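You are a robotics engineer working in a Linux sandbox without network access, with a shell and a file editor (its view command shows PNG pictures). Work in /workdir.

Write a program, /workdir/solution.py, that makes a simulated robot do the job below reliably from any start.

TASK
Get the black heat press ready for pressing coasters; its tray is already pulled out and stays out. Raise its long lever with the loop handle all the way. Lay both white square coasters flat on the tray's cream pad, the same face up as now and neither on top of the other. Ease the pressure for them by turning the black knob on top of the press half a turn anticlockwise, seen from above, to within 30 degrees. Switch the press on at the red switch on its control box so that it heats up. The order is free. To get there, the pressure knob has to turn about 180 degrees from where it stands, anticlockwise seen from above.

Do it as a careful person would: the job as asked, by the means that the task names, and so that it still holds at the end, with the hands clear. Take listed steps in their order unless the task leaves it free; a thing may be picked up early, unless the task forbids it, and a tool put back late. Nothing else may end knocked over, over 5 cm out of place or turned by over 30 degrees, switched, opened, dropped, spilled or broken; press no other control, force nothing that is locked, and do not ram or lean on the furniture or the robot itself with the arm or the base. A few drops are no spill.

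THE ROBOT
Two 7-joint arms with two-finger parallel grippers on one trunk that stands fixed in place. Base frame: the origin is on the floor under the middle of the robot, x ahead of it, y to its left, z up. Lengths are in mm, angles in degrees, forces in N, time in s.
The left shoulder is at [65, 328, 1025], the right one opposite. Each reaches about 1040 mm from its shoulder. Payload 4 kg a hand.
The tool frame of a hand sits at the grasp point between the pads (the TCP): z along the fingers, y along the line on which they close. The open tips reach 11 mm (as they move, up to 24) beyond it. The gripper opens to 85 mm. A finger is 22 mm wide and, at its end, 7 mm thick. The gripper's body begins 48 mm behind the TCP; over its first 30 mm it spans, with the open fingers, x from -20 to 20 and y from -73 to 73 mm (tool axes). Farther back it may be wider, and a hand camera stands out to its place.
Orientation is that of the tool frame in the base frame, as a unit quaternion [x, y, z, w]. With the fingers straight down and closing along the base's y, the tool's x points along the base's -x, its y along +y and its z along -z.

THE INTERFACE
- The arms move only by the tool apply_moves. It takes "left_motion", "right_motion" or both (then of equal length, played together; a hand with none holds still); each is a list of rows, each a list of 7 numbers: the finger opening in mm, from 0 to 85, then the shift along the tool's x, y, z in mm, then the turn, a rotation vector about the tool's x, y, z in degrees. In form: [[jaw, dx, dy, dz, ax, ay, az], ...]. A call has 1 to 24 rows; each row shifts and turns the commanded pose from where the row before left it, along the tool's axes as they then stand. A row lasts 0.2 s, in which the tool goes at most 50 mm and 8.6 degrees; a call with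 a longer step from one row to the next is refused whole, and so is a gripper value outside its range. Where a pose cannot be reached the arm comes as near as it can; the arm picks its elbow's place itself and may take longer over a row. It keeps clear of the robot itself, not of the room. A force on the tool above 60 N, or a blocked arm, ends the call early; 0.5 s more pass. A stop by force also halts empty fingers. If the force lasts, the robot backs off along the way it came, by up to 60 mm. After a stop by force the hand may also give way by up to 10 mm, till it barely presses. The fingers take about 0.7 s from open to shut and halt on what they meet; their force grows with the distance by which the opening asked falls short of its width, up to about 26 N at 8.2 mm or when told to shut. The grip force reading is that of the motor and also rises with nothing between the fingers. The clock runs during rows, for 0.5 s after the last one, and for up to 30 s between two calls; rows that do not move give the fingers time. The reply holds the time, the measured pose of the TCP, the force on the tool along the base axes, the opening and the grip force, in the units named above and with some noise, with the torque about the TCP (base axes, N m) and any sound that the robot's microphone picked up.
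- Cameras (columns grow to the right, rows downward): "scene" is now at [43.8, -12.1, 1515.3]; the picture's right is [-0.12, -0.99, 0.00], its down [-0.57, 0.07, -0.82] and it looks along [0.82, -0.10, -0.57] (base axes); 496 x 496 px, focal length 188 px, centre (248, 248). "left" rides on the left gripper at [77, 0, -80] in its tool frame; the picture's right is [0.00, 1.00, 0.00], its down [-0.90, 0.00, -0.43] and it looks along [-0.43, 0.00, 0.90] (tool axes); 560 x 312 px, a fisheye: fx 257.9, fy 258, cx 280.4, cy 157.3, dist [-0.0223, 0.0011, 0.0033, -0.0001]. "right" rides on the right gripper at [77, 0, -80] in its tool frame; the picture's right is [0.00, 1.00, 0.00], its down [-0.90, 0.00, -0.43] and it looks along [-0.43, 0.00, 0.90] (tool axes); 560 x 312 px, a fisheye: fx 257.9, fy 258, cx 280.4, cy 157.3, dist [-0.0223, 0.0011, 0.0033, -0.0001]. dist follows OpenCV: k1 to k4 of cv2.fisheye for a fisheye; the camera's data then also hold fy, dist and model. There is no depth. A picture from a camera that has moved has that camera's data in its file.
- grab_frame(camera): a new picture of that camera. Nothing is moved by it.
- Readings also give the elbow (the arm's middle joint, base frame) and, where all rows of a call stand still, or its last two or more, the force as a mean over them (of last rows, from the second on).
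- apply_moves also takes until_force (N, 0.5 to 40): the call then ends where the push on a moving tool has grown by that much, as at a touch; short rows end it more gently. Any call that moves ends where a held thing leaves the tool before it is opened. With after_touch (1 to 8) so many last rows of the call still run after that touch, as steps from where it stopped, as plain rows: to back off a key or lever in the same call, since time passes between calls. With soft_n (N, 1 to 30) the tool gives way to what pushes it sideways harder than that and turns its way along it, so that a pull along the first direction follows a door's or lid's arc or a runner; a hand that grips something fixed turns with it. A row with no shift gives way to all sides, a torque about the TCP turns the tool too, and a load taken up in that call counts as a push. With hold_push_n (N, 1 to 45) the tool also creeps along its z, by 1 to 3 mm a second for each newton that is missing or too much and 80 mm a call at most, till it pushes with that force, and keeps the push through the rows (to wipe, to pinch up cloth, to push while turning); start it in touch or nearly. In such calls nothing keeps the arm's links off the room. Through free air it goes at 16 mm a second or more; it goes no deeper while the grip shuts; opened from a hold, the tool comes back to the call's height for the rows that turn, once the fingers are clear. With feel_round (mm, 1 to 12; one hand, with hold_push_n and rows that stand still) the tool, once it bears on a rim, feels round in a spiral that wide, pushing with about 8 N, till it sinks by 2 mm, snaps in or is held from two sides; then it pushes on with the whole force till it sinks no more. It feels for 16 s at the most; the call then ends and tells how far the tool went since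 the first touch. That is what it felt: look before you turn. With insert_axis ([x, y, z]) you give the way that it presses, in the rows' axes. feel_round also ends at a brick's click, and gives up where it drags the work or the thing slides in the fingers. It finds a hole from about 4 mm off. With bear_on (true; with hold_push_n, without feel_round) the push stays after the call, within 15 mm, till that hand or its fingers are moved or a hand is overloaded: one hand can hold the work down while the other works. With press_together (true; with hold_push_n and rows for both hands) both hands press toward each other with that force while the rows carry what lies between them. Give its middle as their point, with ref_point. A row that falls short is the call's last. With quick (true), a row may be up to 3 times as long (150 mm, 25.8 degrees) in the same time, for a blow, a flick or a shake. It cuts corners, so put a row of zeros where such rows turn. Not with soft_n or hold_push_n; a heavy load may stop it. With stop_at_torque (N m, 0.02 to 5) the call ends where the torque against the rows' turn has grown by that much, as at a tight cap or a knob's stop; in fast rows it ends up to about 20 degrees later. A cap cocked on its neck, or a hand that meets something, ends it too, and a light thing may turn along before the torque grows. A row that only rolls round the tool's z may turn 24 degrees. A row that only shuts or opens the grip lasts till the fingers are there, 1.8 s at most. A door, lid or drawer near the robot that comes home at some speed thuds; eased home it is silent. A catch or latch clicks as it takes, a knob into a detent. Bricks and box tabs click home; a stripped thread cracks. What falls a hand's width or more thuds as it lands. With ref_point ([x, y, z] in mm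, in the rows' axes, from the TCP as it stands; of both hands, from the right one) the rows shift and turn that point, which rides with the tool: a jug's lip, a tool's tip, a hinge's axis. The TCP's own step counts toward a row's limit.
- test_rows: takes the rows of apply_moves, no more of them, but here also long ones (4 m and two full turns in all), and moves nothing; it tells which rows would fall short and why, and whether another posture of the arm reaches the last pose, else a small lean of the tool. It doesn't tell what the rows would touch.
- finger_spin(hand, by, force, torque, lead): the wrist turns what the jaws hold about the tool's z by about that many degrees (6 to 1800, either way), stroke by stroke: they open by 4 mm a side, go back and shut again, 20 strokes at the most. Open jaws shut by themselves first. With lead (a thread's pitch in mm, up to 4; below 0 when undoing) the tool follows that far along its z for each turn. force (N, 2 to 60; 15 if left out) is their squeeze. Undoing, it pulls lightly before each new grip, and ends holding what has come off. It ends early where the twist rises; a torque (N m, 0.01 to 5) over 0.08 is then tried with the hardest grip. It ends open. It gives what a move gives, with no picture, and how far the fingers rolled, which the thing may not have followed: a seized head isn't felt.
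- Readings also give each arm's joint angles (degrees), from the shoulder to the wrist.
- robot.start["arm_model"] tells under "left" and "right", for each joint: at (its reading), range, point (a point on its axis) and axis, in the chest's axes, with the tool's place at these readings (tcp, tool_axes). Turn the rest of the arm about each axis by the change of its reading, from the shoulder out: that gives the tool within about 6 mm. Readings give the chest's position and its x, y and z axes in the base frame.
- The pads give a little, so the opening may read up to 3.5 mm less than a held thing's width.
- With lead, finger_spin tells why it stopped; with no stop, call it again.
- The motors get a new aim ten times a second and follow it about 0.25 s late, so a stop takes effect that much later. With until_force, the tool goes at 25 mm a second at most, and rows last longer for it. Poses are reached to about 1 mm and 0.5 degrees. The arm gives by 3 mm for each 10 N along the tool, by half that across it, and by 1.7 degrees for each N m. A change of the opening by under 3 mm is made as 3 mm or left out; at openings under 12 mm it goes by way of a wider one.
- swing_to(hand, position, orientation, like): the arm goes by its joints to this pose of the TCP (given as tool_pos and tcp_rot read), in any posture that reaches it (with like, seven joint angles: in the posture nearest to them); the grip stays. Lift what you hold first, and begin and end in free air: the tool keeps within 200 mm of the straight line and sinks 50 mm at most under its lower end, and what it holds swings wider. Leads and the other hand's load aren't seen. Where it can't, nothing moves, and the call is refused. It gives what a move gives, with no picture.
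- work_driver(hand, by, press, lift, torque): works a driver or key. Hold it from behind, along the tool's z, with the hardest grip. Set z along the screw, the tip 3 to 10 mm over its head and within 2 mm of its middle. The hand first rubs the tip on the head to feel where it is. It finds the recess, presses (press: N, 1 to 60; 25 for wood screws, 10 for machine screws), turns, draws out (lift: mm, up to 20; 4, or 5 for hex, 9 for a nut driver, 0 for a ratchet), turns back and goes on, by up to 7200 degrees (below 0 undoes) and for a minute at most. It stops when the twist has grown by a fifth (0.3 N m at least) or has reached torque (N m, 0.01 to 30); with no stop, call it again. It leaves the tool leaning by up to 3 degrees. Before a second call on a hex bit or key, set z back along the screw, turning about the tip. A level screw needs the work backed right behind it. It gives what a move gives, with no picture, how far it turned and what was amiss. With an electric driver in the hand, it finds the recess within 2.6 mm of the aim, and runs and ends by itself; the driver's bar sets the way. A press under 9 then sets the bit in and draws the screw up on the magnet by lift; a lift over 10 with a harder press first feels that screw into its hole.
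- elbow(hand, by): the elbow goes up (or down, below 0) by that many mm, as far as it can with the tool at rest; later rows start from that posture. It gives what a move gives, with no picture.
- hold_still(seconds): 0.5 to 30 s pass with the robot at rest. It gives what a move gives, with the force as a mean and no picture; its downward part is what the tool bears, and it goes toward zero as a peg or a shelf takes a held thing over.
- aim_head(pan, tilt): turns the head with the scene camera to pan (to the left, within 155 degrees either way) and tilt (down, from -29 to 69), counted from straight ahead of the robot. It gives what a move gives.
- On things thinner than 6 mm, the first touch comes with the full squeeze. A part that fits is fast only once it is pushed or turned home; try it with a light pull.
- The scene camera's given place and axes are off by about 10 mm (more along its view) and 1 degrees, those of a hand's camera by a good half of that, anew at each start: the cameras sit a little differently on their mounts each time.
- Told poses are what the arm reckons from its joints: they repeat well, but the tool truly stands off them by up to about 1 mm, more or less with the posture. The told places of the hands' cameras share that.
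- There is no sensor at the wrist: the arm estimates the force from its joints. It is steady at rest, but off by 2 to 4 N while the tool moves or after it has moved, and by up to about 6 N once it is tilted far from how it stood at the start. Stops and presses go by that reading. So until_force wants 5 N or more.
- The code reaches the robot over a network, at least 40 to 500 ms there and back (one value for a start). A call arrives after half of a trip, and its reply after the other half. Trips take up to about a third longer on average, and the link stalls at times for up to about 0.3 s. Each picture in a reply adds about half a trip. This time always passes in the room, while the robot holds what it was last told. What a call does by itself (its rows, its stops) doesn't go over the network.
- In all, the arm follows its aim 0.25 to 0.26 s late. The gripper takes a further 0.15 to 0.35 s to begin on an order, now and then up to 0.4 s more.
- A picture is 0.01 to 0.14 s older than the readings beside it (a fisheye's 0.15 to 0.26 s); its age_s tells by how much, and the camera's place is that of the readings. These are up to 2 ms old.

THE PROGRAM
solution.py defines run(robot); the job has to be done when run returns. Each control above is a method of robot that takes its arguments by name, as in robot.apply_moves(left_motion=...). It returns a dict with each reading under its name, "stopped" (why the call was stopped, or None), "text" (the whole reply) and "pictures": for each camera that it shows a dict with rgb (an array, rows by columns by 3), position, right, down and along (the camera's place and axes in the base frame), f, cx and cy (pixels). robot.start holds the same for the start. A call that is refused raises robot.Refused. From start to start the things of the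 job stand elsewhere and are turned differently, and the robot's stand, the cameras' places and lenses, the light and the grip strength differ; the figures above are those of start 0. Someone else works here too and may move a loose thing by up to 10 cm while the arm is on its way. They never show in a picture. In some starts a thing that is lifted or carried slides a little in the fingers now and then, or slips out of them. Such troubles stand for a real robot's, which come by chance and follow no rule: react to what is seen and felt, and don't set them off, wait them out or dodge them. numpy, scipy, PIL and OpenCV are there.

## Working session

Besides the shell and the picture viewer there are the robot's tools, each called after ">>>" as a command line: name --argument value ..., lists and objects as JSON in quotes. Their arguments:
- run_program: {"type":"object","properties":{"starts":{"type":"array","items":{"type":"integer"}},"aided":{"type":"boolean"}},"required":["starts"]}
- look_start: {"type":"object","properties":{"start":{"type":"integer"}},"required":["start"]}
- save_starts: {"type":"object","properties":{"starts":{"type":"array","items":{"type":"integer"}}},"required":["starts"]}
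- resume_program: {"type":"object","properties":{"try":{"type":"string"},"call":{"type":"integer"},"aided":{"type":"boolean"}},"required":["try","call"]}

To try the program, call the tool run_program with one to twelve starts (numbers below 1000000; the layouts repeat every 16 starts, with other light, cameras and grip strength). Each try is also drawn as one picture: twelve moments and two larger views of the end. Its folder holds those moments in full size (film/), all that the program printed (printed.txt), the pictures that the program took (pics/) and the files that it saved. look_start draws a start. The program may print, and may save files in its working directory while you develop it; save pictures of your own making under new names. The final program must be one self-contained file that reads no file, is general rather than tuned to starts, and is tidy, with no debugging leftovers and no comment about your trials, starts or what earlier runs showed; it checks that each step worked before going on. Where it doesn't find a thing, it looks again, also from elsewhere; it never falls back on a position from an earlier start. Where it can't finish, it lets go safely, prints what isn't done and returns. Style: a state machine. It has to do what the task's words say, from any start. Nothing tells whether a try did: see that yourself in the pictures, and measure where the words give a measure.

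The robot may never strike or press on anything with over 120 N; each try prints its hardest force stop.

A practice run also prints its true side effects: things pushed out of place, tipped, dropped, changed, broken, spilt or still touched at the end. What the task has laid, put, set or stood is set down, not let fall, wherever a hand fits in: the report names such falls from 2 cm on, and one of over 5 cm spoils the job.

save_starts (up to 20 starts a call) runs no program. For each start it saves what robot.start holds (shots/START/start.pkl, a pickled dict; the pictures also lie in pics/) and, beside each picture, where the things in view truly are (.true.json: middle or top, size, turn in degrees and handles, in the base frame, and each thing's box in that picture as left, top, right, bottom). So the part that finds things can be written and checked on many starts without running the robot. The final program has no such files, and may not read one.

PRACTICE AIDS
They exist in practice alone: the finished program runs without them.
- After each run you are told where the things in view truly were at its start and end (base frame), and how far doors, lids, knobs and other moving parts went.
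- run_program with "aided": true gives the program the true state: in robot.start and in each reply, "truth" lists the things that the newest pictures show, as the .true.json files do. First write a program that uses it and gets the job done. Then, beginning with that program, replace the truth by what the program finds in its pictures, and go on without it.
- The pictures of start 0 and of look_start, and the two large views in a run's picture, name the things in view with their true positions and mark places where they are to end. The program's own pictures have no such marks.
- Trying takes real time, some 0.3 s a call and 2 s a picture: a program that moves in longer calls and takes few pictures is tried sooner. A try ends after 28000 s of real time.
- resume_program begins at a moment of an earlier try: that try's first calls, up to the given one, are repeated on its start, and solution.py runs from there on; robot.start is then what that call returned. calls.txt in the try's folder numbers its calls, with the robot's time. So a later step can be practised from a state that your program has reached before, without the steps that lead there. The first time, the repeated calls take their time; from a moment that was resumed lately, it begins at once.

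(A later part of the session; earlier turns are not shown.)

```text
truly, at the end (base frame, mm): heat press lever middle [704.0, 98.0, 1115.0], turned to -0.0 degrees (shut 0.0, open 75.0); blank coaster middle [506.0, 93.0, 722.0], turned 143.0 degrees; heat press pad top [549.0, -279.0, 812.0], turned -45.0 degrees; blank coaster middle [580.0, 0.0, 722.0], turned -45.0 degrees; pressure knob middle [969.0, -170.0, 1145.0], turned to -0.0 degrees (shut -270.0, open 270.0); red power switch middle [839.0, -292.0, 937.0], turned to -0.0 degrees (shut 0.0, open 22.0); heat press cord middle [806.0, -425.0, 1026.0]; heat press start key middle [815.0, -224.0, 979.0], slid to -0.0 (shut 0.0, open 2.0); heat press plus key middle [833.0, -205.0, 979.0], slid to -0.0 (shut 0.0, open 2.0); heat press minus key middle [852.0, -187.0, 979.0], slid to -0.0 (shut 0.0, open 2.0); pearl vinyl roll middle [545.0, 401.0, 1018.0], turned -45.0 degrees; heat press mode key middle [870.0, -169.0, 979.0], slid to -0.0 (shut 0.0, open 2.0); roll end cap middle [413.0, 269.0, 908.0], turned -45.0 degrees; heater lead middle [779.0, -130.0, 881.0]; opal vinyl roll middle [582.0, 365.0, 1021.0], turned -45.0 degrees; heat press middle [876.0, -79.0, 914.0], turned -45.0 degrees
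truly, parts that move: heat press lever turns from 0 (shut) to 75 (open) degrees: -0 at the start, -0 to -0 on the way, -0 at the end; pressure knob turns from -270 (shut) to 270 (open) degrees: -0 at the start, -0 to -0 on the way, -0 at the end; red power switch turns from 0 (shut) to 22 (open) degrees: -0 at the start, -0 to -0 on the way, -0 at the end; heat press tray slides from 0 (shut) to 310 (open) mm: 310 at the start, 310 to 310 on the way, 310 at the end; heat press start key slides from 0 (shut) to 2 (open) mm: -0 at the start, -0 to -0 on the way, -0 at the end; heat press plus key slides from 0 (shut) to 2 (open) mm: -0 at the start, -0 to -0 on the way, -0 at the end; toggle link turns from -3 (shut) to 140 (open) degrees: -0 at the start, -0 to -0 on the way, -0 at the end; heat press swing arm turns from 0 (shut) to 46 (open) degrees: -0 at the start, -0 to -0 on the way, -0 at the end
v1 7.3 [ 29.9  45.1 300.1] [-30.6, 34.7, -75.7, 71.7, 32.4, 87.1, 97.3] [-333.5   77.6  561.9] []
v 10.6 [-20.   -0.8 129.5] [-34.9, 55.7, -83.7, 87.8, 55.3, 86.1, 164.8] [-332.4  -33.4  455. ] []
v 13.6 [-20.5 -14.8 111.1] [-32.4, 47.3, -66.0, 88.0, 44.2, 73.9, 95.2] [-323.7    7.6  503. ] []
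v 17.1 [-58.9 -30.  220.2] [-36.6, 28.4, -52.1, 83.4, 20.4, 74.5, 28.8] [-362.1  112.7  584.8] []
v 19.0 [-46.1   0.2  95.5] [-61.3, 44.4, -72.8, 116.5, 42.3, 30.3, 13.9] [-472.6   30.7  517.1] []
v 20.8 [ 50.5   0.9 190.2] [-61.5, 46.6, -80.2, 113.6, 39.8, 17.6, 13.8] [-477.4   20.1  505.9] []
via 24.1 [ 60.5 100.2 199.3] [-34.5, 43.8, -89.8, 98.7, 53.8, 65.9, 60.5] [-341.8   23.8  521.1] []
niche 26.3 [164.6 245.1  84.6] [8.0, 58.6, -69.6, 74.9, 54.0, 81.3, 55.1] [-103.7   87.   437. ] []
niche 27.8 [150.8 239.5  10.6] [1.8, 59.2, -66.4, 95.3, 67.1, 59.9, 42.1] [-126.9   56.3  433. ] []
via 30.1 [130.1 199.6 220.3] [-22.8, 39.8, -88.3, 102.0, 60.5, 55.8, 47.9] [-293.3   58.6  540. ] []
lever 36.1 [230.2 205.  312.7] [-21.3, 77.7, -98.9, 126.4, 164.9, 61.3, -5.3] [-228.6  -72.4  308.8] []
via 38.4 [199.8 150.  400.5] [-33.1, 60.3, -116.6, 106.4, 104.1, 51.7, 6.5] [-320.7  -50.5  426. ] []
knob 42.9 [ 328.6 -171.7  380.5] [-9.5, 56.2, -74.2, 58.8, 112.8, 52.5, -66.0] [-188.9   20.7  451.9] []
via 44.9 [199.2 -79.9 399.1] [-32.1, 42.8, -88.3, 82.8, 90.1, 52.8, -27.4] [-330.4   30.9  526.1] []
disp 47.0 [ 79.5 -80.1 218.1] [-50.0, 47.8, -82.2, 119.2, 125.0, 42.8, -24.4] [-419.6    2.   499.8] []
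sw 49.0 [  99.7 -200.3  140.5] [-59.5, 79.8, -76.5, 97.6, 163.2, 3.4, 7.6] [-494.4  -91.1  293.2] []

start 20: the program ran to its end; ended at 55 s after 28 calls; force stops 0; side effects: press lever was not taken as far as it goes; picture: runs/015_start20/film.png
truly, at the start (base frame, mm): heat press lever middle [704.0, 98.0, 1115.0], turned to -0.0 degrees (shut 0.0, open 75.0); blank coaster middle [537.0, 112.0, 722.0], turned -134.0 degrees; heat press pad top [549.0, -278.0, 812.0], turned -45.0 degrees; blank coaster middle [580.0, 0.0, 722.0], turned -45.0 degrees; pressure knob middle [969.0, -170.0, 1145.0], turned to -0.0 degrees (shut -270.0, open 270.0); red power switch middle [839.0, -292.0, 937.0], turned to -0.0 degrees (shut 0.0, open 22.0); pearl vinyl roll middle [545.0, 401.0, 1018.0], turned -45.0 degrees; roll end cap middle [413.0, 269.0, 908.0], turned -45.0 degrees; opal vinyl roll middle [582.0, 365.0, 1021.0], turned -45.0 degrees; pale vinyl roll middle [541.0, 398.0, 965.0], turned -45.0 degrees; roll end cap middle [451.0, 233.0, 909.0], turned -45.0 degrees; bronze vinyl roll middle [577.0, 361.0, 965.0], turned -45.0 degrees; glitter gold vinyl roll middle [529.0, 385.0, 908.0], turned -45.0 degrees; satin black vinyl roll middle [634.0, 302.0, 1027.0], turned -45.0 degrees; roll end cap middle [555.0, 140.0, 1027.0], turned -45.0 degrees; glitter purple vinyl roll middle [567.0, 350.0, 909.0], turned -45.0 degrees
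truly, at the end (base frame, mm): heat press lever middle [704.0, 98.0, 1115.0], turned to -0.0 degrees (shut 0.0, open 75.0); blank coaster middle [537.0, 112.0, 722.0], turned -134.0 degrees; heat press pad top [549.0, -278.0, 812.0], turned -45.0 degrees; blank coaster middle [580.0, 0.0, 722.0], turned -45.0 degrees; pressure knob middle [969.0, -170.0, 1145.0], turned to -0.0 degrees (shut -270.0, open 270.0); red power switch middle [839.0, -292.0, 937.0], turned to -0.0 degrees (shut 0.0, open 22.0); heat press cord middle [806.0, -425.0, 1026.0]; heat press start key middle [815.0, -224.0, 979.0], slid to -0.0 (shut 0.0, open 2.0); heat press plus key middle [834.0, -205.0, 979.0], slid to -0.0 (shut 0.0, open 2.0); heat press minus key middle [852.0, -187.0, 979.0], slid to -0.0 (shut 0.0, open 2.0); pearl vinyl roll middle [545.0, 401.0, 1018.0], turned -45.0 degrees; heat press mode key middle [870.0, -169.0, 979.0], slid to -0.0 (shut 0.0, open 2.0); roll end cap middle [413.0, 269.0, 908.0], turned -45.0 degrees; heater lead middle [779.0, -129.0, 881.0]; opal vinyl roll middle [582.0, 365.0, 1021.0], turned -45.0 degrees; heat press middle [877.0, -79.0, 914.0], turned -45.0 degrees
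truly, parts that move: heat press lever turns from 0 (shut) to 75 (open) degrees: -0 at the start, -0 to -0 on the way, -0 at the end; pressure knob turns from -270 (shut) to 270 (open) degrees: -0 at the start, -0 to -0 on the way, -0 at the end; red power switch turns from 0 (shut) to 22 (open) degrees: -0 at the start, -0 to -0 on the way, -0 at the end; heat press tray slides from 0 (shut) to 310 (open) mm: 310 at the start, 310 to 310 on the way, 310 at the end; heat press minus key slides from 0 (shut) to 2 (open) mm: -0 at the start, -0 to -0 on the way, -0 at the end; heat press start key slides from 0 (shut) to 2 (open) mm: -0 at the start, -0 to -0 on the way, -0 at the end; heat press plus key slides from 0 (shut) to 2 (open) mm: -0 at the start, -0 to -0 on the way, -0 at the end; tray runners slides from -2 (shut) to 160 (open) mm: 155 at the start, 155 to 155 on the way, 155 at the end
v1 7.3 [ 30.   45.1 299.5] [-30.2, 34.6, -75.3, 71.7, 32.4, 87.1, 97.3] [-332.9   78.4  563. ] []
v 11.0 [-19.5   0.7 130.4] [-34.7, 55.6, -83.7, 87.7, 55.0, 86.1, 164.6] [-332.3  -33.5  455.8] []
v 14.5 [-20.3 -15.5 110.1] [-32.3, 47.5, -66.1, 88.0, 44.5, 73.9, 94.7] [-323.8    6.3  501. ] []
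v 18.3 [-60.4 -29.8 220.5] [-37.2, 28.4, -52.9, 83.6, 20.5, 74.5, 28.6] [-365.1  111.3  585.1] []
v 20.5 [-44.9   0.7  94.8] [-60.7, 44.2, -72.6, 116.6, 43.2, 30.2, 12.7] [-470.4   30.   519. ] []
v 22.8 [ 49.9  -0.3 190.7] [-61.6, 47.1, -80.7, 113.5, 40.4, 17.9, 13.1] [-480.3   17.   504.1] []
via 26.5 [ 59.7  99.8 199.3] [-34.5, 43.9, -90.1, 98.8, 54.1, 66.2, 60.3] [-342.6   21.7  520. ] []
niche 28.7 [164.6 246.1  84.7] [8.3, 58.2, -68.9, 75.2, 53.6, 80.6, 55.6] [-104.5   89.1  440. ] []
niche 30.6 [150.1 239.7  10.7] [2.3, 59.1, -66.0, 94.7, 66.3, 60.3, 42.3] [-126.3   58.4  434.1] []
via 33.3 [129.2 199.5 220.2] [-22.8, 40.0, -88.5, 102.0, 60.5, 55.9, 48.0] [-293.9   56.6  539. ] []
lever 39.6 [229.9 205.2 312.4] [-21.1, 77.0, -98.5, 126.3, 164.8, 61.5, -6.1] [-228.6  -71.   314. ] []
via 42.2 [199.7 150.1 400.5] [-34.7, 57.3, -113.8, 106.3, 102.7, 47.5, 5.5] [-334.2  -41.2  444.9] []
knob 46.9 [ 328.7 -171.2  379.6] [-9.6, 56.5, -74.7, 59.2, 113.9, 52.6, -66.5] [-189.6   18.6  450. ] []
via 49.4 [199.6 -79.7 400.4] [-31.7, 42.7, -88.3, 82.2, 89.6, 53.3, -26.9] [-329.2   30.9  525.9] []
disp 51.6 [ 79.8 -79.4 218.6] [-49.8, 48.5, -82.9, 119.3, 125.1, 44.0, -24.6] [-419.2   -2.2  497. ] []
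sw 54.1 [  99.5 -200.8  139.2] [-59.4, 79.5, -76.0, 97.5, 171.0, 3.0, -0.6] [-494.4  -91.   295.1] []

start 21: the program ran to its end; ended at 56 s after 28 calls; force stops 0; side effects: press lever was not taken as far as it goes; picture: runs/015_start21/film.png
truly, at the start (base frame, mm): heat press lever middle [704.0, 98.0, 1115.0], turned to -0.0 degrees (shut 0.0, open 75.0); blank coaster middle [484.0, 75.0, 722.0], turned 50.0 degrees; heat press pad top [549.0, -278.0, 812.0], turned -45.0 degrees; blank coaster middle [580.0, 0.0, 722.0], turned -45.0 degrees; pressure knob middle [969.0, -170.0, 1145.0], turned to -0.0 degrees (shut -270.0, open 270.0); pearl vinyl roll middle [545.0, 401.0, 1018.0], turned -45.0 degrees; roll end cap middle [413.0, 269.0, 908.0], turned -45.0 degrees; opal vinyl roll middle [582.0, 365.0, 1021.0], turned -45.0 degrees; pale vinyl roll middle [541.0, 398.0, 965.0], turned -45.0 degrees; roll end cap middle [451.0, 233.0, 909.0], turned -45.0 degrees; bronze vinyl roll middle [577.0, 361.0, 965.0], turned -45.0 degrees; glitter gold vinyl roll middle [529.0, 385.0, 908.0], turned -45.0 degrees; satin black vinyl roll middle [634.0, 302.0, 1027.0], turned -45.0 degrees; roll end cap middle [555.0, 140.0, 1027.0], turned -45.0 degrees; glitter purple vinyl roll middle [567.0, 350.0, 909.0], turned -45.0 degrees; roll end cap middle [507.0, 174.0, 917.0], turned -45.0 degrees
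truly, at the end (base frame, mm): heat press lever middle [704.0, 98.0, 1115.0], turned to -0.0 degrees (shut 0.0, open 75.0); blank coaster middle [484.0, 75.0, 722.0], turned 50.0 degrees; heat press pad top [549.0, -278.0, 812.0], turned -45.0 degrees; blank coaster middle [580.0, 0.0, 722.0], turned -45.0 degrees; pressure knob middle [969.0, -170.0, 1145.0], turned to -0.0 degrees (shut -270.0, open 270.0); red power switch middle [839.0, -292.0, 937.0], turned to -0.0 degrees (shut 0.0, open 22.0); heat press cord middle [806.0, -425.0, 1026.0]; heat press start key middle [815.0, -224.0, 979.0], slid to -0.0 (shut 0.0, open 2.0); heat press plus key middle [834.0, -205.0, 979.0], slid to -0.0 (shut 0.0, open 2.0); heat press minus key middle [852.0, -187.0, 979.0], slid to -0.0 (shut 0.0, open 2.0); heat press mode key middle [870.0, -169.0, 979.0], slid to -0.0 (shut 0.0, open 2.0); pearl vinyl roll middle [545.0, 401.0, 1018.0], turned -45.0 degrees; heater lead middle [779.0, -129.0, 881.0]; roll end cap middle [413.0, 269.0, 908.0], turned -45.0 degrees; opal vinyl roll middle [582.0, 365.0, 1021.0], turned -45.0 degrees; heat press middle [877.0, -79.0, 914.0], turned -45.0 degrees
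truly, parts that move: heat press lever turns from 0 (shut) to 75 (open) degrees: -0 at the start, -0 to -0 on the way, -0 at the end; pressure knob turns from -270 (shut) to 270 (open) degrees: -0 at the start, -0 to -0 on the way, -0 at the end; red power switch turns from 0 (shut) to 22 (open) degrees: -0 at the start, -0 to -0 on the way, -0 at the end; heat press tray slides from 0 (shut) to 310 (open) mm: 310 at the start, 310 to 310 on the way, 310 at the end; heat press start key slides from 0 (shut) to 2 (open) mm: -0 at the start, -0 to -0 on the way, -0 at the end; heat press plus key slides from 0 (shut) to 2 (open) mm: -0 at the start, -0 to -0 on the way, -0 at the end; toggle link turns from -3 (shut) to 140 (open) degrees: -0 at the start, -0 to -0 on the way, -0 at the end; heat press swing arm turns from 0 (shut) to 46 (open) degrees: -0 at the start, -0 to -0 on the way, -0 at the end
v1 7.4 [ 30.   45.5 300.2] [-30.0, 34.5, -75.2, 71.6, 32.4, 87.3, 97.1] [-332.4   78.9  562.8] []
v 11.1 [-19.2   0.3 129.5] [-34.7, 56.2, -84.4, 87.8, 55.7, 86.6, 164.3] [-331.5  -35.5  451.9] []
v 14.8 [-19.8 -15.8 109.4] [-32.0, 47.5, -65.9, 87.9, 44.5, 73.9, 95.0] [-322.6    6.2  502.1] []
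v 18.7 [-60.  -29.5 220.4] [-36.8, 28.5, -52.6, 83.3, 20.4, 74.8, 28.7] [-362.7  110.5  585. ] []
v 21.0 [-44.8  -0.2  95. ] [-60.8, 44.2, -72.8, 116.7, 43.9, 30.1, 11.9] [-470.5   30.   517.9] []
v 23.4 [ 49.   -0.4 190.8] [-61.8, 47.0, -80.7, 113.7, 41.1, 17.7, 12.3] [-480.9   17.9  504.1] []
via 27.1 [ 59.2 100.3 199.9] [-34.6, 43.4, -89.6, 98.7, 53.3, 65.7, 61.0] [-342.3   24.6  523. ] []
niche 29.3 [165.5 245.4  84.4] [8.5, 58.4, -69.0, 74.8, 53.9, 81.0, 55.2] [-103.1   89.   438.3] []
niche 31.2 [150.5 239.5  10.6] [1.7, 59.3, -66.4, 95.1, 66.7, 59.7, 42.5] [-128.3   54.9  432. ] []
via 34.0 [130.7 201.2 220.4] [-22.2, 39.4, -87.7, 101.8, 60.2, 55.6, 48.1] [-292.5   61.   541.8] []
lever 40.3 [229.5 205.1 313.1] [-22.0, 74.3, -95.9, 126.3, 166.5, 59.8, -10.3] [-235.6  -68.   333. ] []
via 43.1 [200.2 150.2 400.4] [-37.1, 52.8, -109.8, 106.2, 100.6, 41.3, 3.4] [-350.6  -23.7  471.9] []
knob 47.6 [ 328.9 -171.5  379.7] [-9.5, 56.4, -74.8, 58.7, 113.0, 52.7, -65.7] [-189.1   19.3  450.8] []
via 50.2 [199.5 -79.  400. ] [-31.7, 42.6, -88.1, 82.5, 89.7, 53.0, -26.9] [-329.7   31.5  527.2] []
disp 52.4 [ 80.4 -80.3 218. ] [-49.4, 47.9, -81.9, 119.4, 126.0, 43.6, -25.8] [-417.2   -0.1  499.8] []
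sw 55.0 [ 100.1 -200.3  139. ] [-59.4, 80.0, -76.4, 97.5, 165.4, 3.1, 5.5] [-494.5  -92.4  292. ] []

start 22: the program ran to its end; ended at 53 s after 28 calls; force stops 0; side effects: press lever was not taken as far as it goes; picture: runs/015_start22/film.png
truly, at the start (base frame, mm): heat press lever middle [704.0, 98.0, 1115.0], turned to -0.0 degrees (shut 0.0, open 75.0); blank coaster middle [524.0, 110.0, 722.0], turned 148.0 degrees; heat press pad top [549.0, -279.0, 812.0], turned -45.0 degrees; blank coaster middle [580.0, 0.0, 722.0], turned -45.0 degrees; pressure knob middle [969.0, -170.0, 1145.0], turned to -0.0 degrees (shut -270.0, open 270.0); pearl vinyl roll middle [545.0, 401.0, 1018.0], turned -45.0 degrees; roll end cap middle [413.0, 269.0, 908.0], turned -45.0 degrees; opal vinyl roll middle [582.0, 365.0, 1021.0], turned -45.0 degrees; pale vinyl roll middle [541.0, 398.0, 965.0], turned -45.0 degrees; roll end cap middle [451.0, 233.0, 909.0], turned -45.0 degrees; bronze vinyl roll middle [577.0, 361.0, 965.0], turned -45.0 degrees; glitter gold vinyl roll middle [529.0, 385.0, 908.0], turned -45.0 degrees; satin black vinyl roll middle [634.0, 302.0, 1027.0], turned -45.0 degrees; roll end cap middle [555.0, 140.0, 1027.0], turned -45.0 degrees; glitter purple vinyl roll middle [567.0, 350.0, 909.0], turned -45.0 degrees; roll end cap middle [507.0, 174.0, 917.0], turned -45.0 degrees
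truly, at the end (base frame, mm): heat press lever middle [704.0, 98.0, 1115.0], turned to -0.0 degrees (shut 0.0, open 75.0); blank coaster middle [524.0, 110.0, 722.0], turned 148.0 degrees; heat press pad top [549.0, -279.0, 812.0], turned -45.0 degrees; blank coaster middle [580.0, 0.0, 722.0], turned -45.0 degrees; pressure knob middle [969.0, -170.0, 1145.0], turned to -0.0 degrees (shut -270.0, open 270.0); red power switch middle [839.0, -292.0, 937.0], turned to -0.0 degrees (shut 0.0, open 22.0); heat press cord middle [806.0, -425.0, 1026.0]; heat press start key middle [815.0, -224.0, 979.0], slid to -0.0 (shut 0.0, open 2.0); heat press plus key middle [833.0, -205.0, 979.0], slid to -0.0 (shut 0.0, open 2.0); heat press minus key middle [852.0, -187.0, 979.0], slid to -0.0 (shut 0.0, open 2.0); pearl vinyl roll middle [545.0, 401.0, 1018.0], turned -45.0 degrees; heat press mode key middle [870.0, -169.0, 979.0], slid to -0.0 (shut 0.0, open 2.0); roll end cap middle [413.0, 269.0, 908.0], turned -45.0 degrees; heater lead middle [779.0, -130.0, 881.0]; opal vinyl roll middle [582.0, 365.0, 1021.0], turned -45.0 degrees; heat press middle [876.0, -79.0, 914.0], turned -45.0 degrees
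truly, parts that move: heat press lever turns from 0 (shut) to 75 (open) degrees: -0 at the start, -0 to -0 on the way, -0 at the end; pressure knob turns from -270 (shut) to 270 (open) degrees: -0 at the start, -0 to -0 on the way, -0 at the end; red power switch turns from 0 (shut) to 22 (open) degrees: -0 at the start, -0 to -0 on the way, -0 at the end; heat press tray slides from 0 (shut) to 310 (open) mm: 310 at the start, 310 to 310 on the way, 310 at the end; heat press start key slides from 0 (shut) to 2 (open) mm: -0 at the start, -0 to -0 on the way, -0 at the end; heat press plus key slides from 0 (shut) to 2 (open) mm: -0 at the start, -0 to -0 on the way, -0 at the end; tray runners slides from -2 (shut) to 160 (open) mm: 155 at the start, 155 to 155 on the way, 155 at the end; toggle link turns from -3 (shut) to 140 (open) degrees: -0 at the start, -0 to -0 on the way, -0 at the end
v1 7.3 [ 30.   44.8 300.3] [-30.6, 34.6, -75.6, 71.8, 32.4, 87.0, 97.2] [-334.5   78.3  563. ] []
v 10.8 [-19.7   0.3 129.7] [-34.6, 55.5, -83.5, 87.7, 55.2, 86.2, 164.8] [-330.7  -31.9  456.1] []
v 14.3 [-19.9 -15.2 110. ] [-32.0, 47.5, -65.9, 87.7, 44.4, 74.2, 94.9] [-321.8    6.9  501. ] []
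v 18.2 [-60.6 -30.  220.4] [-37.2, 28.5, -52.4, 83.3, 19.8, 74.6, 29.5] [-364.4  112.   585.1] []
v 20.3 [-45.4  -0.3  94.2] [-60.9, 44.4, -72.7, 116.6, 43.6, 30.2, 12.5] [-471.2   30.8  518.3] []
v 22.3 [ 49.8  -0.6 190.8] [-61.9, 47.8, -81.2, 113.2, 40.8, 18.6, 13.4] [-481.4   15.7  500. ] []
via 25.8 [ 60.5 100.7 199.5] [-34.2, 43.7, -89.7, 98.5, 53.8, 66.4, 60.3] [-339.6   24.2  520.9] []
niche 28.1 [164.9 245.4  84.6] [8.1, 58.7, -69.8, 75.0, 54.4, 81.4, 55.2] [-103.1   87.7  436. ] []
niche 29.7 [149.9 239.2  10.1] [1.8, 59.3, -66.4, 95.2, 67.1, 60.2, 41.7] [-126.8   56.5  433.1] []
via 32.2 [129.  199.6 219.9] [-23.1, 40.2, -88.9, 102.1, 60.7, 56.1, 48.0] [-293.1   55.9  538.1] []
lever 38.4 [230.  205.5 312.8] [-21.8, 74.0, -95.8, 126.5, 166.3, 60.4, -10.5] [-234.4  -66.6  335.1] []
via 40.9 [199.5 149.3 400.5] [-37.6, 52.9, -109.8, 105.9, 99.4, 40.6, 5.0] [-351.9  -23.7  471.9] []
knob 45.4 [ 328.7 -171.5  379.9] [-9.7, 56.5, -74.9, 58.9, 113.3, 52.7, -65.5] [-189.1   19.3  450.1] []
via 47.7 [200.5 -79.4 399.3] [-31.8, 42.3, -87.5, 82.5, 89.3, 52.3, -27.1] [-329.7   33.1  527.8] []
disp 49.8 [ 80.2 -79.6 218.1] [-49.9, 48.0, -82.2, 119.4, 125.6, 43.2, -25.4] [-419.4    0.7  499. ] []
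sw 52.1 [  99.4 -201.1  139.9] [-59.5, 79.5, -76.1, 97.3, 164.4, 2.7, 6.2] [-494.2  -91.1  296. ] []

start 23: the program ran to its end; ended at 47 s after 28 calls; force stops 0; side effects: press lever was not taken as far as it goes; picture: runs/015_start23/film.png
truly, at the start (base frame, mm): heat press lever middle [669.0, 134.0, 1115.0], turned to -0.0 degrees (shut 0.0, open 75.0); blank coaster middle [474.0, 113.0, 722.0], turned -45.0 degrees; heat press pad top [514.0, -243.0, 812.0], turned -45.0 degrees; blank coaster middle [596.0, 73.0, 722.0], turned 43.0 degrees; pressure knob middle [934.0, -135.0, 1145.0], turned to -0.0 degrees (shut -270.0, open 270.0); red power switch middle [803.0, -257.0, 937.0], turned to -0.0 degrees (shut 0.0, open 22.0); pearl vinyl roll middle [509.0, 436.0, 1018.0], turned -45.0 degrees; opal vinyl roll middle [547.0, 400.0, 1021.0], turned -45.0 degrees; roll end cap middle [378.0, 304.0, 908.0], turned -45.0 degrees; pale vinyl roll middle [505.0, 433.0, 965.0], turned -45.0 degrees; roll end cap middle [416.0, 269.0, 909.0], turned -45.0 degrees; roll end cap middle [520.0, 176.0, 1027.0], turned -45.0 degrees; bronze vinyl roll middle [542.0, 396.0, 965.0], turned -45.0 degrees; satin black vinyl roll middle [598.0, 337.0, 1027.0], turned -45.0 degrees; roll end cap middle [511.0, 171.0, 973.0], turned -45.0 degrees; roll end cap middle [471.0, 209.0, 917.0], turned -45.0 degrees
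truly, at the end (base frame, mm): heat press lever middle [669.0, 134.0, 1115.0], turned to -0.0 degrees (shut 0.0, open 75.0); blank coaster middle [474.0, 113.0, 722.0], turned -45.0 degrees; heat press pad top [514.0, -243.0, 812.0], turned -45.0 degrees; blank coaster middle [596.0, 73.0, 722.0], turned 43.0 degrees; pressure knob middle [934.0, -135.0, 1145.0], turned to -0.0 degrees (shut -270.0, open 270.0); red power switch middle [803.0, -257.0, 937.0], turned to -0.0 degrees (shut 0.0, open 22.0); heat press cord middle [771.0, -389.0, 1026.0]; heat press start key middle [780.0, -188.0, 979.0], slid to -0.0 (shut 0.0, open 2.0); heat press plus key middle [798.0, -170.0, 979.0], slid to -0.0 (shut 0.0, open 2.0); heat press minus key middle [817.0, -152.0, 979.0], slid to -0.0 (shut 0.0, open 2.0); pearl vinyl roll middle [509.0, 436.0, 1018.0], turned -45.0 degrees; heat press mode key middle [835.0, -133.0, 979.0], slid to -0.0 (shut 0.0, open 2.0); opal vinyl roll middle [547.0, 400.0, 1021.0], turned -45.0 degrees; roll end cap middle [378.0, 304.0, 908.0], turned -45.0 degrees; pale vinyl roll middle [505.0, 433.0, 965.0], turned -45.0 degrees; roll end cap middle [416.0, 269.0, 909.0], turned -45.0 degrees
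truly, parts that move: heat press lever turns from 0 (shut) to 75 (open) degrees: -0 at the start, -0 to -0 on the way, -0 at the end; pressure knob turns from -270 (shut) to 270 (open) degrees: -0 at the start, -0 to -0 on the way, -0 at the end; red power switch turns from 0 (shut) to 22 (open) degrees: -0 at the start, -0 to -0 on the way, -0 at the end; heat press tray slides from 0 (shut) to 310 (open) mm: 310 at the start, 310 to 310 on the way, 310 at the end; heat press start key slides from 0 (shut) to 2 (open) mm: -0 at the start, -0 to -0 on the way, -0 at the end; heat press swing arm turns from 0 (shut) to 46 (open) degrees: -0 at the start, -0 to -0 on the way, -0 at the end; toggle link turns from -3 (shut) to 140 (open) degrees: -0 at the start, -0 to -0 on the way, -0 at the end; lifting collar slides from -4 (shut) to 4 (open) mm: -0 at the start, -0 to -0 on the way, -0 at the end
v1 7.2 [ 29.9  45.3 300. ] [-30.1, 34.4, -82.6, 76.6, 34.4, 87.2, 88.5] [-334.1   30.2  564. ] []
v 10.4 [-19.7  -0.6 129.7] [-33.5, 57.8, -90.8, 94.1, 57.8, 88.1, 154.1] [-322.3  -90.6  442.1] []
v 13.3 [-19.6 -15.1 110.3] [-31.7, 48.0, -72.7, 94.0, 47.5, 74.8, 84.9] [-321.4  -45.3  499.1] []
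v 16.6 [-60.3 -29.6 219.7] [-40.5, 26.1, -61.3, 90.2, 21.4, 72.6, 21.8] [-378.1   76.6  593. ] []
v 18.3 [-45.8   0.5  95.1] [-60.3, 41.6, -76.3, 123.8, 51.0, 27.1, -1.3] [-465.3   -6.1  532. ] []
v 20.0 [ 50.1  -0.1 190.9] [-60.9, 42.2, -81.9, 120.2, 50.0, 13.0, -2.1] [-468.7   -8.2  529. ] []
via 23.1 [ 60.  100.3 200.1] [-31.1, 43.0, -93.1, 102.5, 55.5, 66.5, 52.0] [-326.5  -19.   525. ] []
niche 25.1 [164.3 245.   84.4] [12.4, 59.3, -71.6, 76.0, 55.6, 81.8, 48.7] [-86.   56.5 432.9] []
niche 26.4 [151.1 239.8  10.3] [7.2, 60.0, -67.7, 95.7, 68.7, 61.8, 35.1] [-103.    29.8  429. ] []
via 28.6 [129.3 200.8 219.7] [-16.4, 38.8, -89.0, 103.5, 62.9, 57.9, 39.5] [-268.8   24.9  544.9] []
lever 34.8 [230.  204.5 312.8] [-12.9, 51.6, -75.2, 128.5, 173.4, 63.8, -42.4] [-217.4  -24.1  478.8] []
via 37.0 [200.3 150.5 400.4] [-40.8, 17.9, -81.4, 108.8, 121.2, 2.4, -43.2] [-385.5  133.   615. ] []
knob 40.5 [ 328.9 -170.9  379.5] [-7.5, 53.7, -73.6, 64.8, 114.7, 57.1, -72.6] [-186.7  -14.   467.1] []
via 42.4 [199.3 -81.5 400.3] [-30.5, 39.9, -89.5, 86.9, 90.7, 55.0, -33.4] [-327.2   -2.9  538.9] []
disp 44.4 [ 79.4 -79.  217.9] [-45.5, 44.2, -83.2, 125.0, 125.6, 49.4, -33.5] [-396.5  -31.7  518.9] []
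sw 46.5 [ 100.1 -201.5  140.3] [-60.1, 80.7, -78.8, 106.4, 163.4, 11.7, 7.8] [-499.9 -140.7  286.8] []

start 24: the program ran to its end; ended at 49 s after 28 calls; force stops 0; side effects: press lever was not taken as far as it goes; picture: runs/015_start24/film.png
truly, at the start (base frame, mm): heat press lever middle [704.0, 98.0, 1115.0], turned to -0.0 degrees (shut 0.0, open 75.0); blank coaster middle [496.0, 91.0, 722.0], turned 139.0 degrees; heat press pad top [549.0, -278.0, 812.0], turned -45.0 degrees; blank coaster middle [580.0, 0.0, 722.0], turned -45.0 degrees; pressure knob middle [969.0, -170.0, 1145.0], turned to -0.0 degrees (shut -270.0, open 270.0); red power switch middle [839.0, -292.0, 937.0], turned to -0.0 degrees (shut 0.0, open 22.0); pearl vinyl roll middle [545.0, 401.0, 1018.0], turned -45.0 degrees; roll end cap middle [413.0, 269.0, 908.0], turned -45.0 degrees; opal vinyl roll middle [582.0, 365.0, 1021.0], turned -45.0 degrees; pale vinyl roll middle [541.0, 398.0, 965.0], turned -45.0 degrees; roll end cap middle [451.0, 233.0, 909.0], turned -45.0 degrees; bronze vinyl roll middle [577.0, 361.0, 965.0], turned -45.0 degrees; glitter gold vinyl roll middle [529.0, 385.0, 908.0], turned -45.0 degrees; satin black vinyl roll middle [634.0, 302.0, 1027.0], turned -45.0 degrees; roll end cap middle [555.0, 140.0, 1027.0], turned -45.0 degrees; glitter purple vinyl roll middle [567.0, 350.0, 909.0], turned -45.0 degrees
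truly, at the end (base frame, mm): heat press lever middle [704.0, 98.0, 1115.0], turned to -0.0 degrees (shut 0.0, open 75.0); blank coaster middle [496.0, 91.0, 722.0], turned 139.0 degrees; heat press pad top [549.0, -278.0, 812.0], turned -45.0 degrees; blank coaster middle [580.0, 0.0, 722.0], turned -45.0 degrees; pressure knob middle [969.0, -170.0, 1145.0], turned to -0.0 degrees (shut -270.0, open 270.0); red power switch middle [839.0, -292.0, 937.0], turned to -0.0 degrees (shut 0.0, open 22.0); heat press cord middle [806.0, -425.0, 1026.0]; heat press start key middle [815.0, -224.0, 979.0], slid to -0.0 (shut 0.0, open 2.0); heat press plus key middle [834.0, -205.0, 979.0], slid to -0.0 (shut 0.0, open 2.0); heat press minus key middle [852.0, -187.0, 979.0], slid to -0.0 (shut 0.0, open 2.0); heat press mode key middle [870.0, -169.0, 979.0], slid to -0.0 (shut 0.0, open 2.0); pearl vinyl roll middle [545.0, 401.0, 1018.0], turned -45.0 degrees; heater lead middle [779.0, -129.0, 881.0]; roll end cap middle [413.0, 269.0, 908.0], turned -45.0 degrees; opal vinyl roll middle [582.0, 365.0, 1021.0], turned -45.0 degrees; heat press middle [877.0, -79.0, 914.0], turned -45.0 degrees
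truly, parts that move: heat press lever turns from 0 (shut) to 75 (open) degrees: -0 at the start, -0 to -0 on the way, -0 at the end; pressure knob turns from -270 (shut) to 270 (open) degrees: -0 at the start, -0 to -0 on the way, -0 at the end; red power switch turns from 0 (shut) to 22 (open) degrees: -0 at the start, -0 to -0 on the way, -0 at the end; heat press tray slides from 0 (shut) to 310 (open) mm: 310 at the start, 310 to 310 on the way, 310 at the end; heat press start key slides from 0 (shut) to 2 (open) mm: -0 at the start, -0 to -0 on the way, -0 at the end; heat press plus key slides from 0 (shut) to 2 (open) mm: -0 at the start, -0 to -0 on the way, -0 at the end; toggle link turns from -3 (shut) to 140 (open) degrees: -0 at the start, -0 to -0 on the way, -0 at the end; heat press swing arm turns from 0 (shut) to 46 (open) degrees: -0 at the start, -0 to -0 on the way, -0 at the end
v1 7.3 [ 30.1  45.5 300.3] [-30.3, 34.6, -75.5, 71.7, 32.4, 87.2, 97.2] [-333.5   77.5  563. ] []
v 10.5 [-20.8  -0.7 129.4] [-34.9, 55.6, -83.7, 87.8, 55.1, 86.1, 164.5] [-332.8  -34.1  456.1] []
v 13.5 [-19.6 -14.8 111.3] [-31.9, 47.6, -66.5, 87.7, 45.0, 74.7, 94.8] [-321.8    5.5  501.1] []
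v 16.9 [-60.3 -29.6 220.1] [-37.0, 28.1, -52.0, 83.8, 19.7, 74.0, 29.3] [-364.3  113.5  586.1] []
v 18.8 [-45.5   0.3  94.3] [-60.7, 44.0, -72.5, 116.8, 43.5, 29.9, 12.0] [-470.5   31.4  518.9] []
v 20.6 [ 49.9   0.1 191.2] [-61.6, 47.1, -80.8, 113.4, 40.8, 18.1, 12.9] [-480.3   17.3  504. ] []
via 23.8 [ 59.8  99.8 199.4] [-34.6, 43.3, -89.4, 98.9, 53.6, 65.4, 60.6] [-343.3   25.2  523.1] []
niche 25.9 [164.7 245.5  84.5] [8.3, 58.8, -69.4, 74.3, 53.6, 81.5, 55.9] [-103.1   87.7  436. ] []
niche 27.3 [149.6 239.7  10.7] [2.2, 59.3, -66.3, 95.1, 67.2, 60.5, 41.4] [-125.6   57.8  432.9] []
via 29.5 [129.  199.7 220.1] [-23.1, 40.1, -88.7, 102.1, 60.6, 55.6, 48.4] [-294.5   55.7  538.9] []
lever 35.7 [230.3 204.5 313.5] [-22.1, 71.6, -93.4, 126.3, 168.1, 59.3, -14.4] [-239.1  -63.2  352.1] []
via 38.1 [199.4 150.2 399.1] [-40.2, 46.0, -103.9, 106.0, 96.7, 31.9, 2.5] [-371.2    8.   509. ] []
knob 42.4 [ 328.5 -171.2  379.7] [-9.3, 56.4, -74.5, 58.7, 113.1, 53.0, -65.6] [-188.1   19.8  451. ] []
via 44.4 [200.3 -80.  399.6] [-31.9, 43.0, -88.4, 82.4, 89.8, 52.9, -26.8] [-330.5   29.3  525.1] []
disp 46.4 [ 79.8 -80.1 217.4] [-49.4, 47.9, -82.0, 119.5, 126.0, 43.7, -25.7] [-417.   -0.  500.] []
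sw 48.5 [ 100.1 -200.   139.6] [-59.4, 79.8, -76.4, 97.6, 165.1, 3.2, 5.3] [-494.1  -92.5  294. ] []

start 25: the program ran to its end; ended at 54 s after 28 calls; force stops 0; side effects: press lever was not taken as far as it goes; picture: runs/015_start25/film.png
truly, at the start (base frame, mm): heat press lever middle [704.0, 98.0, 1115.0], turned to -0.0 degrees (shut 0.0, open 75.0); blank coaster middle [513.0, 99.0, 722.0], turned -144.0 degrees; heat press pad top [549.0, -278.0, 812.0], turned -45.0 degrees; blank coaster middle [580.0, 0.0, 722.0], turned -45.0 degrees; pressure knob middle [969.0, -170.0, 1145.0], turned to -0.0 degrees (shut -270.0, open 270.0); red power switch middle [839.0, -292.0, 937.0], turned to -0.0 degrees (shut 0.0, open 22.0); pearl vinyl roll middle [545.0, 401.0, 1018.0], turned -45.0 degrees; roll end cap middle [413.0, 269.0, 908.0], turned -45.0 degrees; opal vinyl roll middle [582.0, 365.0, 1021.0], turned -45.0 degrees; pale vinyl roll middle [541.0, 398.0, 965.0], turned -45.0 degrees; roll end cap middle [451.0, 233.0, 909.0], turned -45.0 degrees; bronze vinyl roll middle [577.0, 361.0, 965.0], turned -45.0 degrees; glitter gold vinyl roll middle [529.0, 385.0, 908.0], turned -45.0 degrees; satin black vinyl roll middle [634.0, 302.0, 1027.0], turned -45.0 degrees; roll end cap middle [555.0, 140.0, 1027.0], turned -45.0 degrees; glitter purple vinyl roll middle [567.0, 350.0, 909.0], turned -45.0 degrees
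truly, at the end (base frame, mm): heat press lever middle [704.0, 98.0, 1115.0], turned to -0.0 degrees (shut 0.0, open 75.0); blank coaster middle [513.0, 99.0, 722.0], turned -144.0 degrees; heat press pad top [549.0, -278.0, 812.0], turned -45.0 degrees; blank coaster middle [580.0, 0.0, 722.0], turned -45.0 degrees; pressure knob middle [969.0, -170.0, 1145.0], turned to -0.0 degrees (shut -270.0, open 270.0); red power switch middle [839.0, -292.0, 937.0], turned to -0.0 degrees (shut 0.0, open 22.0); heat press cord middle [806.0, -425.0, 1026.0]; heat press start key middle [815.0, -224.0, 979.0], slid to -0.0 (shut 0.0, open 2.0); heat press plus key middle [834.0, -205.0, 979.0], slid to -0.0 (shut 0.0, open 2.0); heat press minus key middle [852.0, -187.0, 979.0], slid to -0.0 (shut 0.0, open 2.0); heat press mode key middle [870.0, -169.0, 979.0], slid to -0.0 (shut 0.0, open 2.0); pearl vinyl roll middle [545.0, 401.0, 1018.0], turned -45.0 degrees; heater lead middle [779.0, -129.0, 881.0]; roll end cap middle [413.0, 269.0, 908.0], turned -45.0 degrees; opal vinyl roll middle [582.0, 365.0, 1021.0], turned -45.0 degrees; heat press middle [877.0, -79.0, 914.0], turned -45.0 degrees
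truly, parts that move: heat press lever turns from 0 (shut) to 75 (open) degrees: -0 at the start, -0 to -0 on the way, -0 at the end; pressure knob turns from -270 (shut) to 270 (open) degrees: -0 at the start, -0 to -0 on the way, -0 at the end; red power switch turns from 0 (shut) to 22 (open) degrees: -0 at the start, -0 to -0 on the way, -0 at the end; heat press tray slides from 0 (shut) to 310 (open) mm: 310 at the start, 310 to 310 on the way, 310 at the end; heat press start key slides from 0 (shut) to 2 (open) mm: -0 at the start, -0 to -0 on the way, -0 at the end; heat press plus key slides from 0 (shut) to 2 (open) mm: -0 at the start, -0 to -0 on the way, -0 at the end; toggle link turns from -3 (shut) to 140 (open) degrees: -0 at the start, -0 to -0 on the way, -0 at the end; heat press swing arm turns from 0 (shut) to 46 (open) degrees: -0 at the start, -0 to -0 on the way, -0 at the end
v1 7.3 [ 29.9  45.1 299.9] [-30.6, 34.5, -75.6, 72.0, 32.3, 86.8, 97.0] [-335.1   77.5  563.1] []
v 10.9 [-20.7  -0.2 130.3] [-34.8, 55.5, -83.7, 87.7, 55.1, 86.2, 164.7] [-332.   -33.2  456. ] []
v 14.3 [-20.3 -15.3 110.2] [-31.8, 47.5, -65.9, 87.6, 44.4, 74.4, 95.1] [-321.6    6.9  500.9] []
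v 18.1 [-60.  -29.  219.9] [-36.9, 28.3, -52.4, 83.7, 20.1, 74.3, 28.7] [-363.6  112.7  586.1] []
v 20.3 [-44.7  -0.   95. ] [-60.8, 44.5, -72.8, 116.5, 43.4, 30.4, 12.5] [-471.1   29.2  516.9] []
v 22.5 [ 49.9  -0.8 191. ] [-61.7, 47.0, -80.6, 113.6, 40.9, 17.6, 12.9] [-479.3   17.9  504. ] []
via 26.1 [ 59.8 100.4 200.1] [-34.6, 43.8, -90.1, 98.9, 54.1, 66.0, 60.2] [-342.5   23.3  521. ] []
niche 28.3 [164.3 246.1  84.4] [8.3, 58.4, -69.1, 74.8, 53.6, 81.0, 55.4] [-103.9   88.2  438. ] []
niche 30.1 [149.8 239.6  10.2] [2.2, 59.0, -65.7, 94.8, 66.0, 59.9, 42.5] [-127.    57.7  434. ] []
via 32.7 [129.6 200.2 220.3] [-22.7, 39.7, -88.1, 101.9, 60.2, 55.6, 48.5] [-293.9   58.1  540.9] []
lever 39.0 [229.8 204.7 312.6] [-22.0, 72.1, -93.8, 126.4, 167.7, 59.6, -13.8] [-237.8  -64.7  347.9] []
via 41.8 [200.8 150.  400.3] [-39.6, 47.4, -104.9, 105.9, 97.5, 33.2, 3.0] [-367.1    0.8  502.2] []
knob 46.2 [ 328.2 -171.2  379.2] [-9.6, 56.6, -75.1, 59.1, 113.8, 53.0, -66.1] [-189.6   18.3  449.9] []
via 48.8 [200.7 -79.6 400.5] [-31.5, 42.6, -87.9, 82.3, 89.9, 53.2, -27.1] [-328.3   31.7  527. ] []
disp 51.0 [ 78.7 -79.6 218.3] [-50.2, 48.4, -83.0, 119.3, 125.0, 43.3, -24.1] [-422.    -2.2  496.8] []
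sw 53.6 [  99.6 -200.2  139.9] [-59.5, 79.9, -76.5, 97.7, 163.5, 3.4, 7.2] [-495.1  -92.   293. ] []

start 26: the program ran to its end; ended at 53 s after 28 calls; force stops 0; side effects: press lever was not taken as far as it goes; picture: runs/015_start26/film.png
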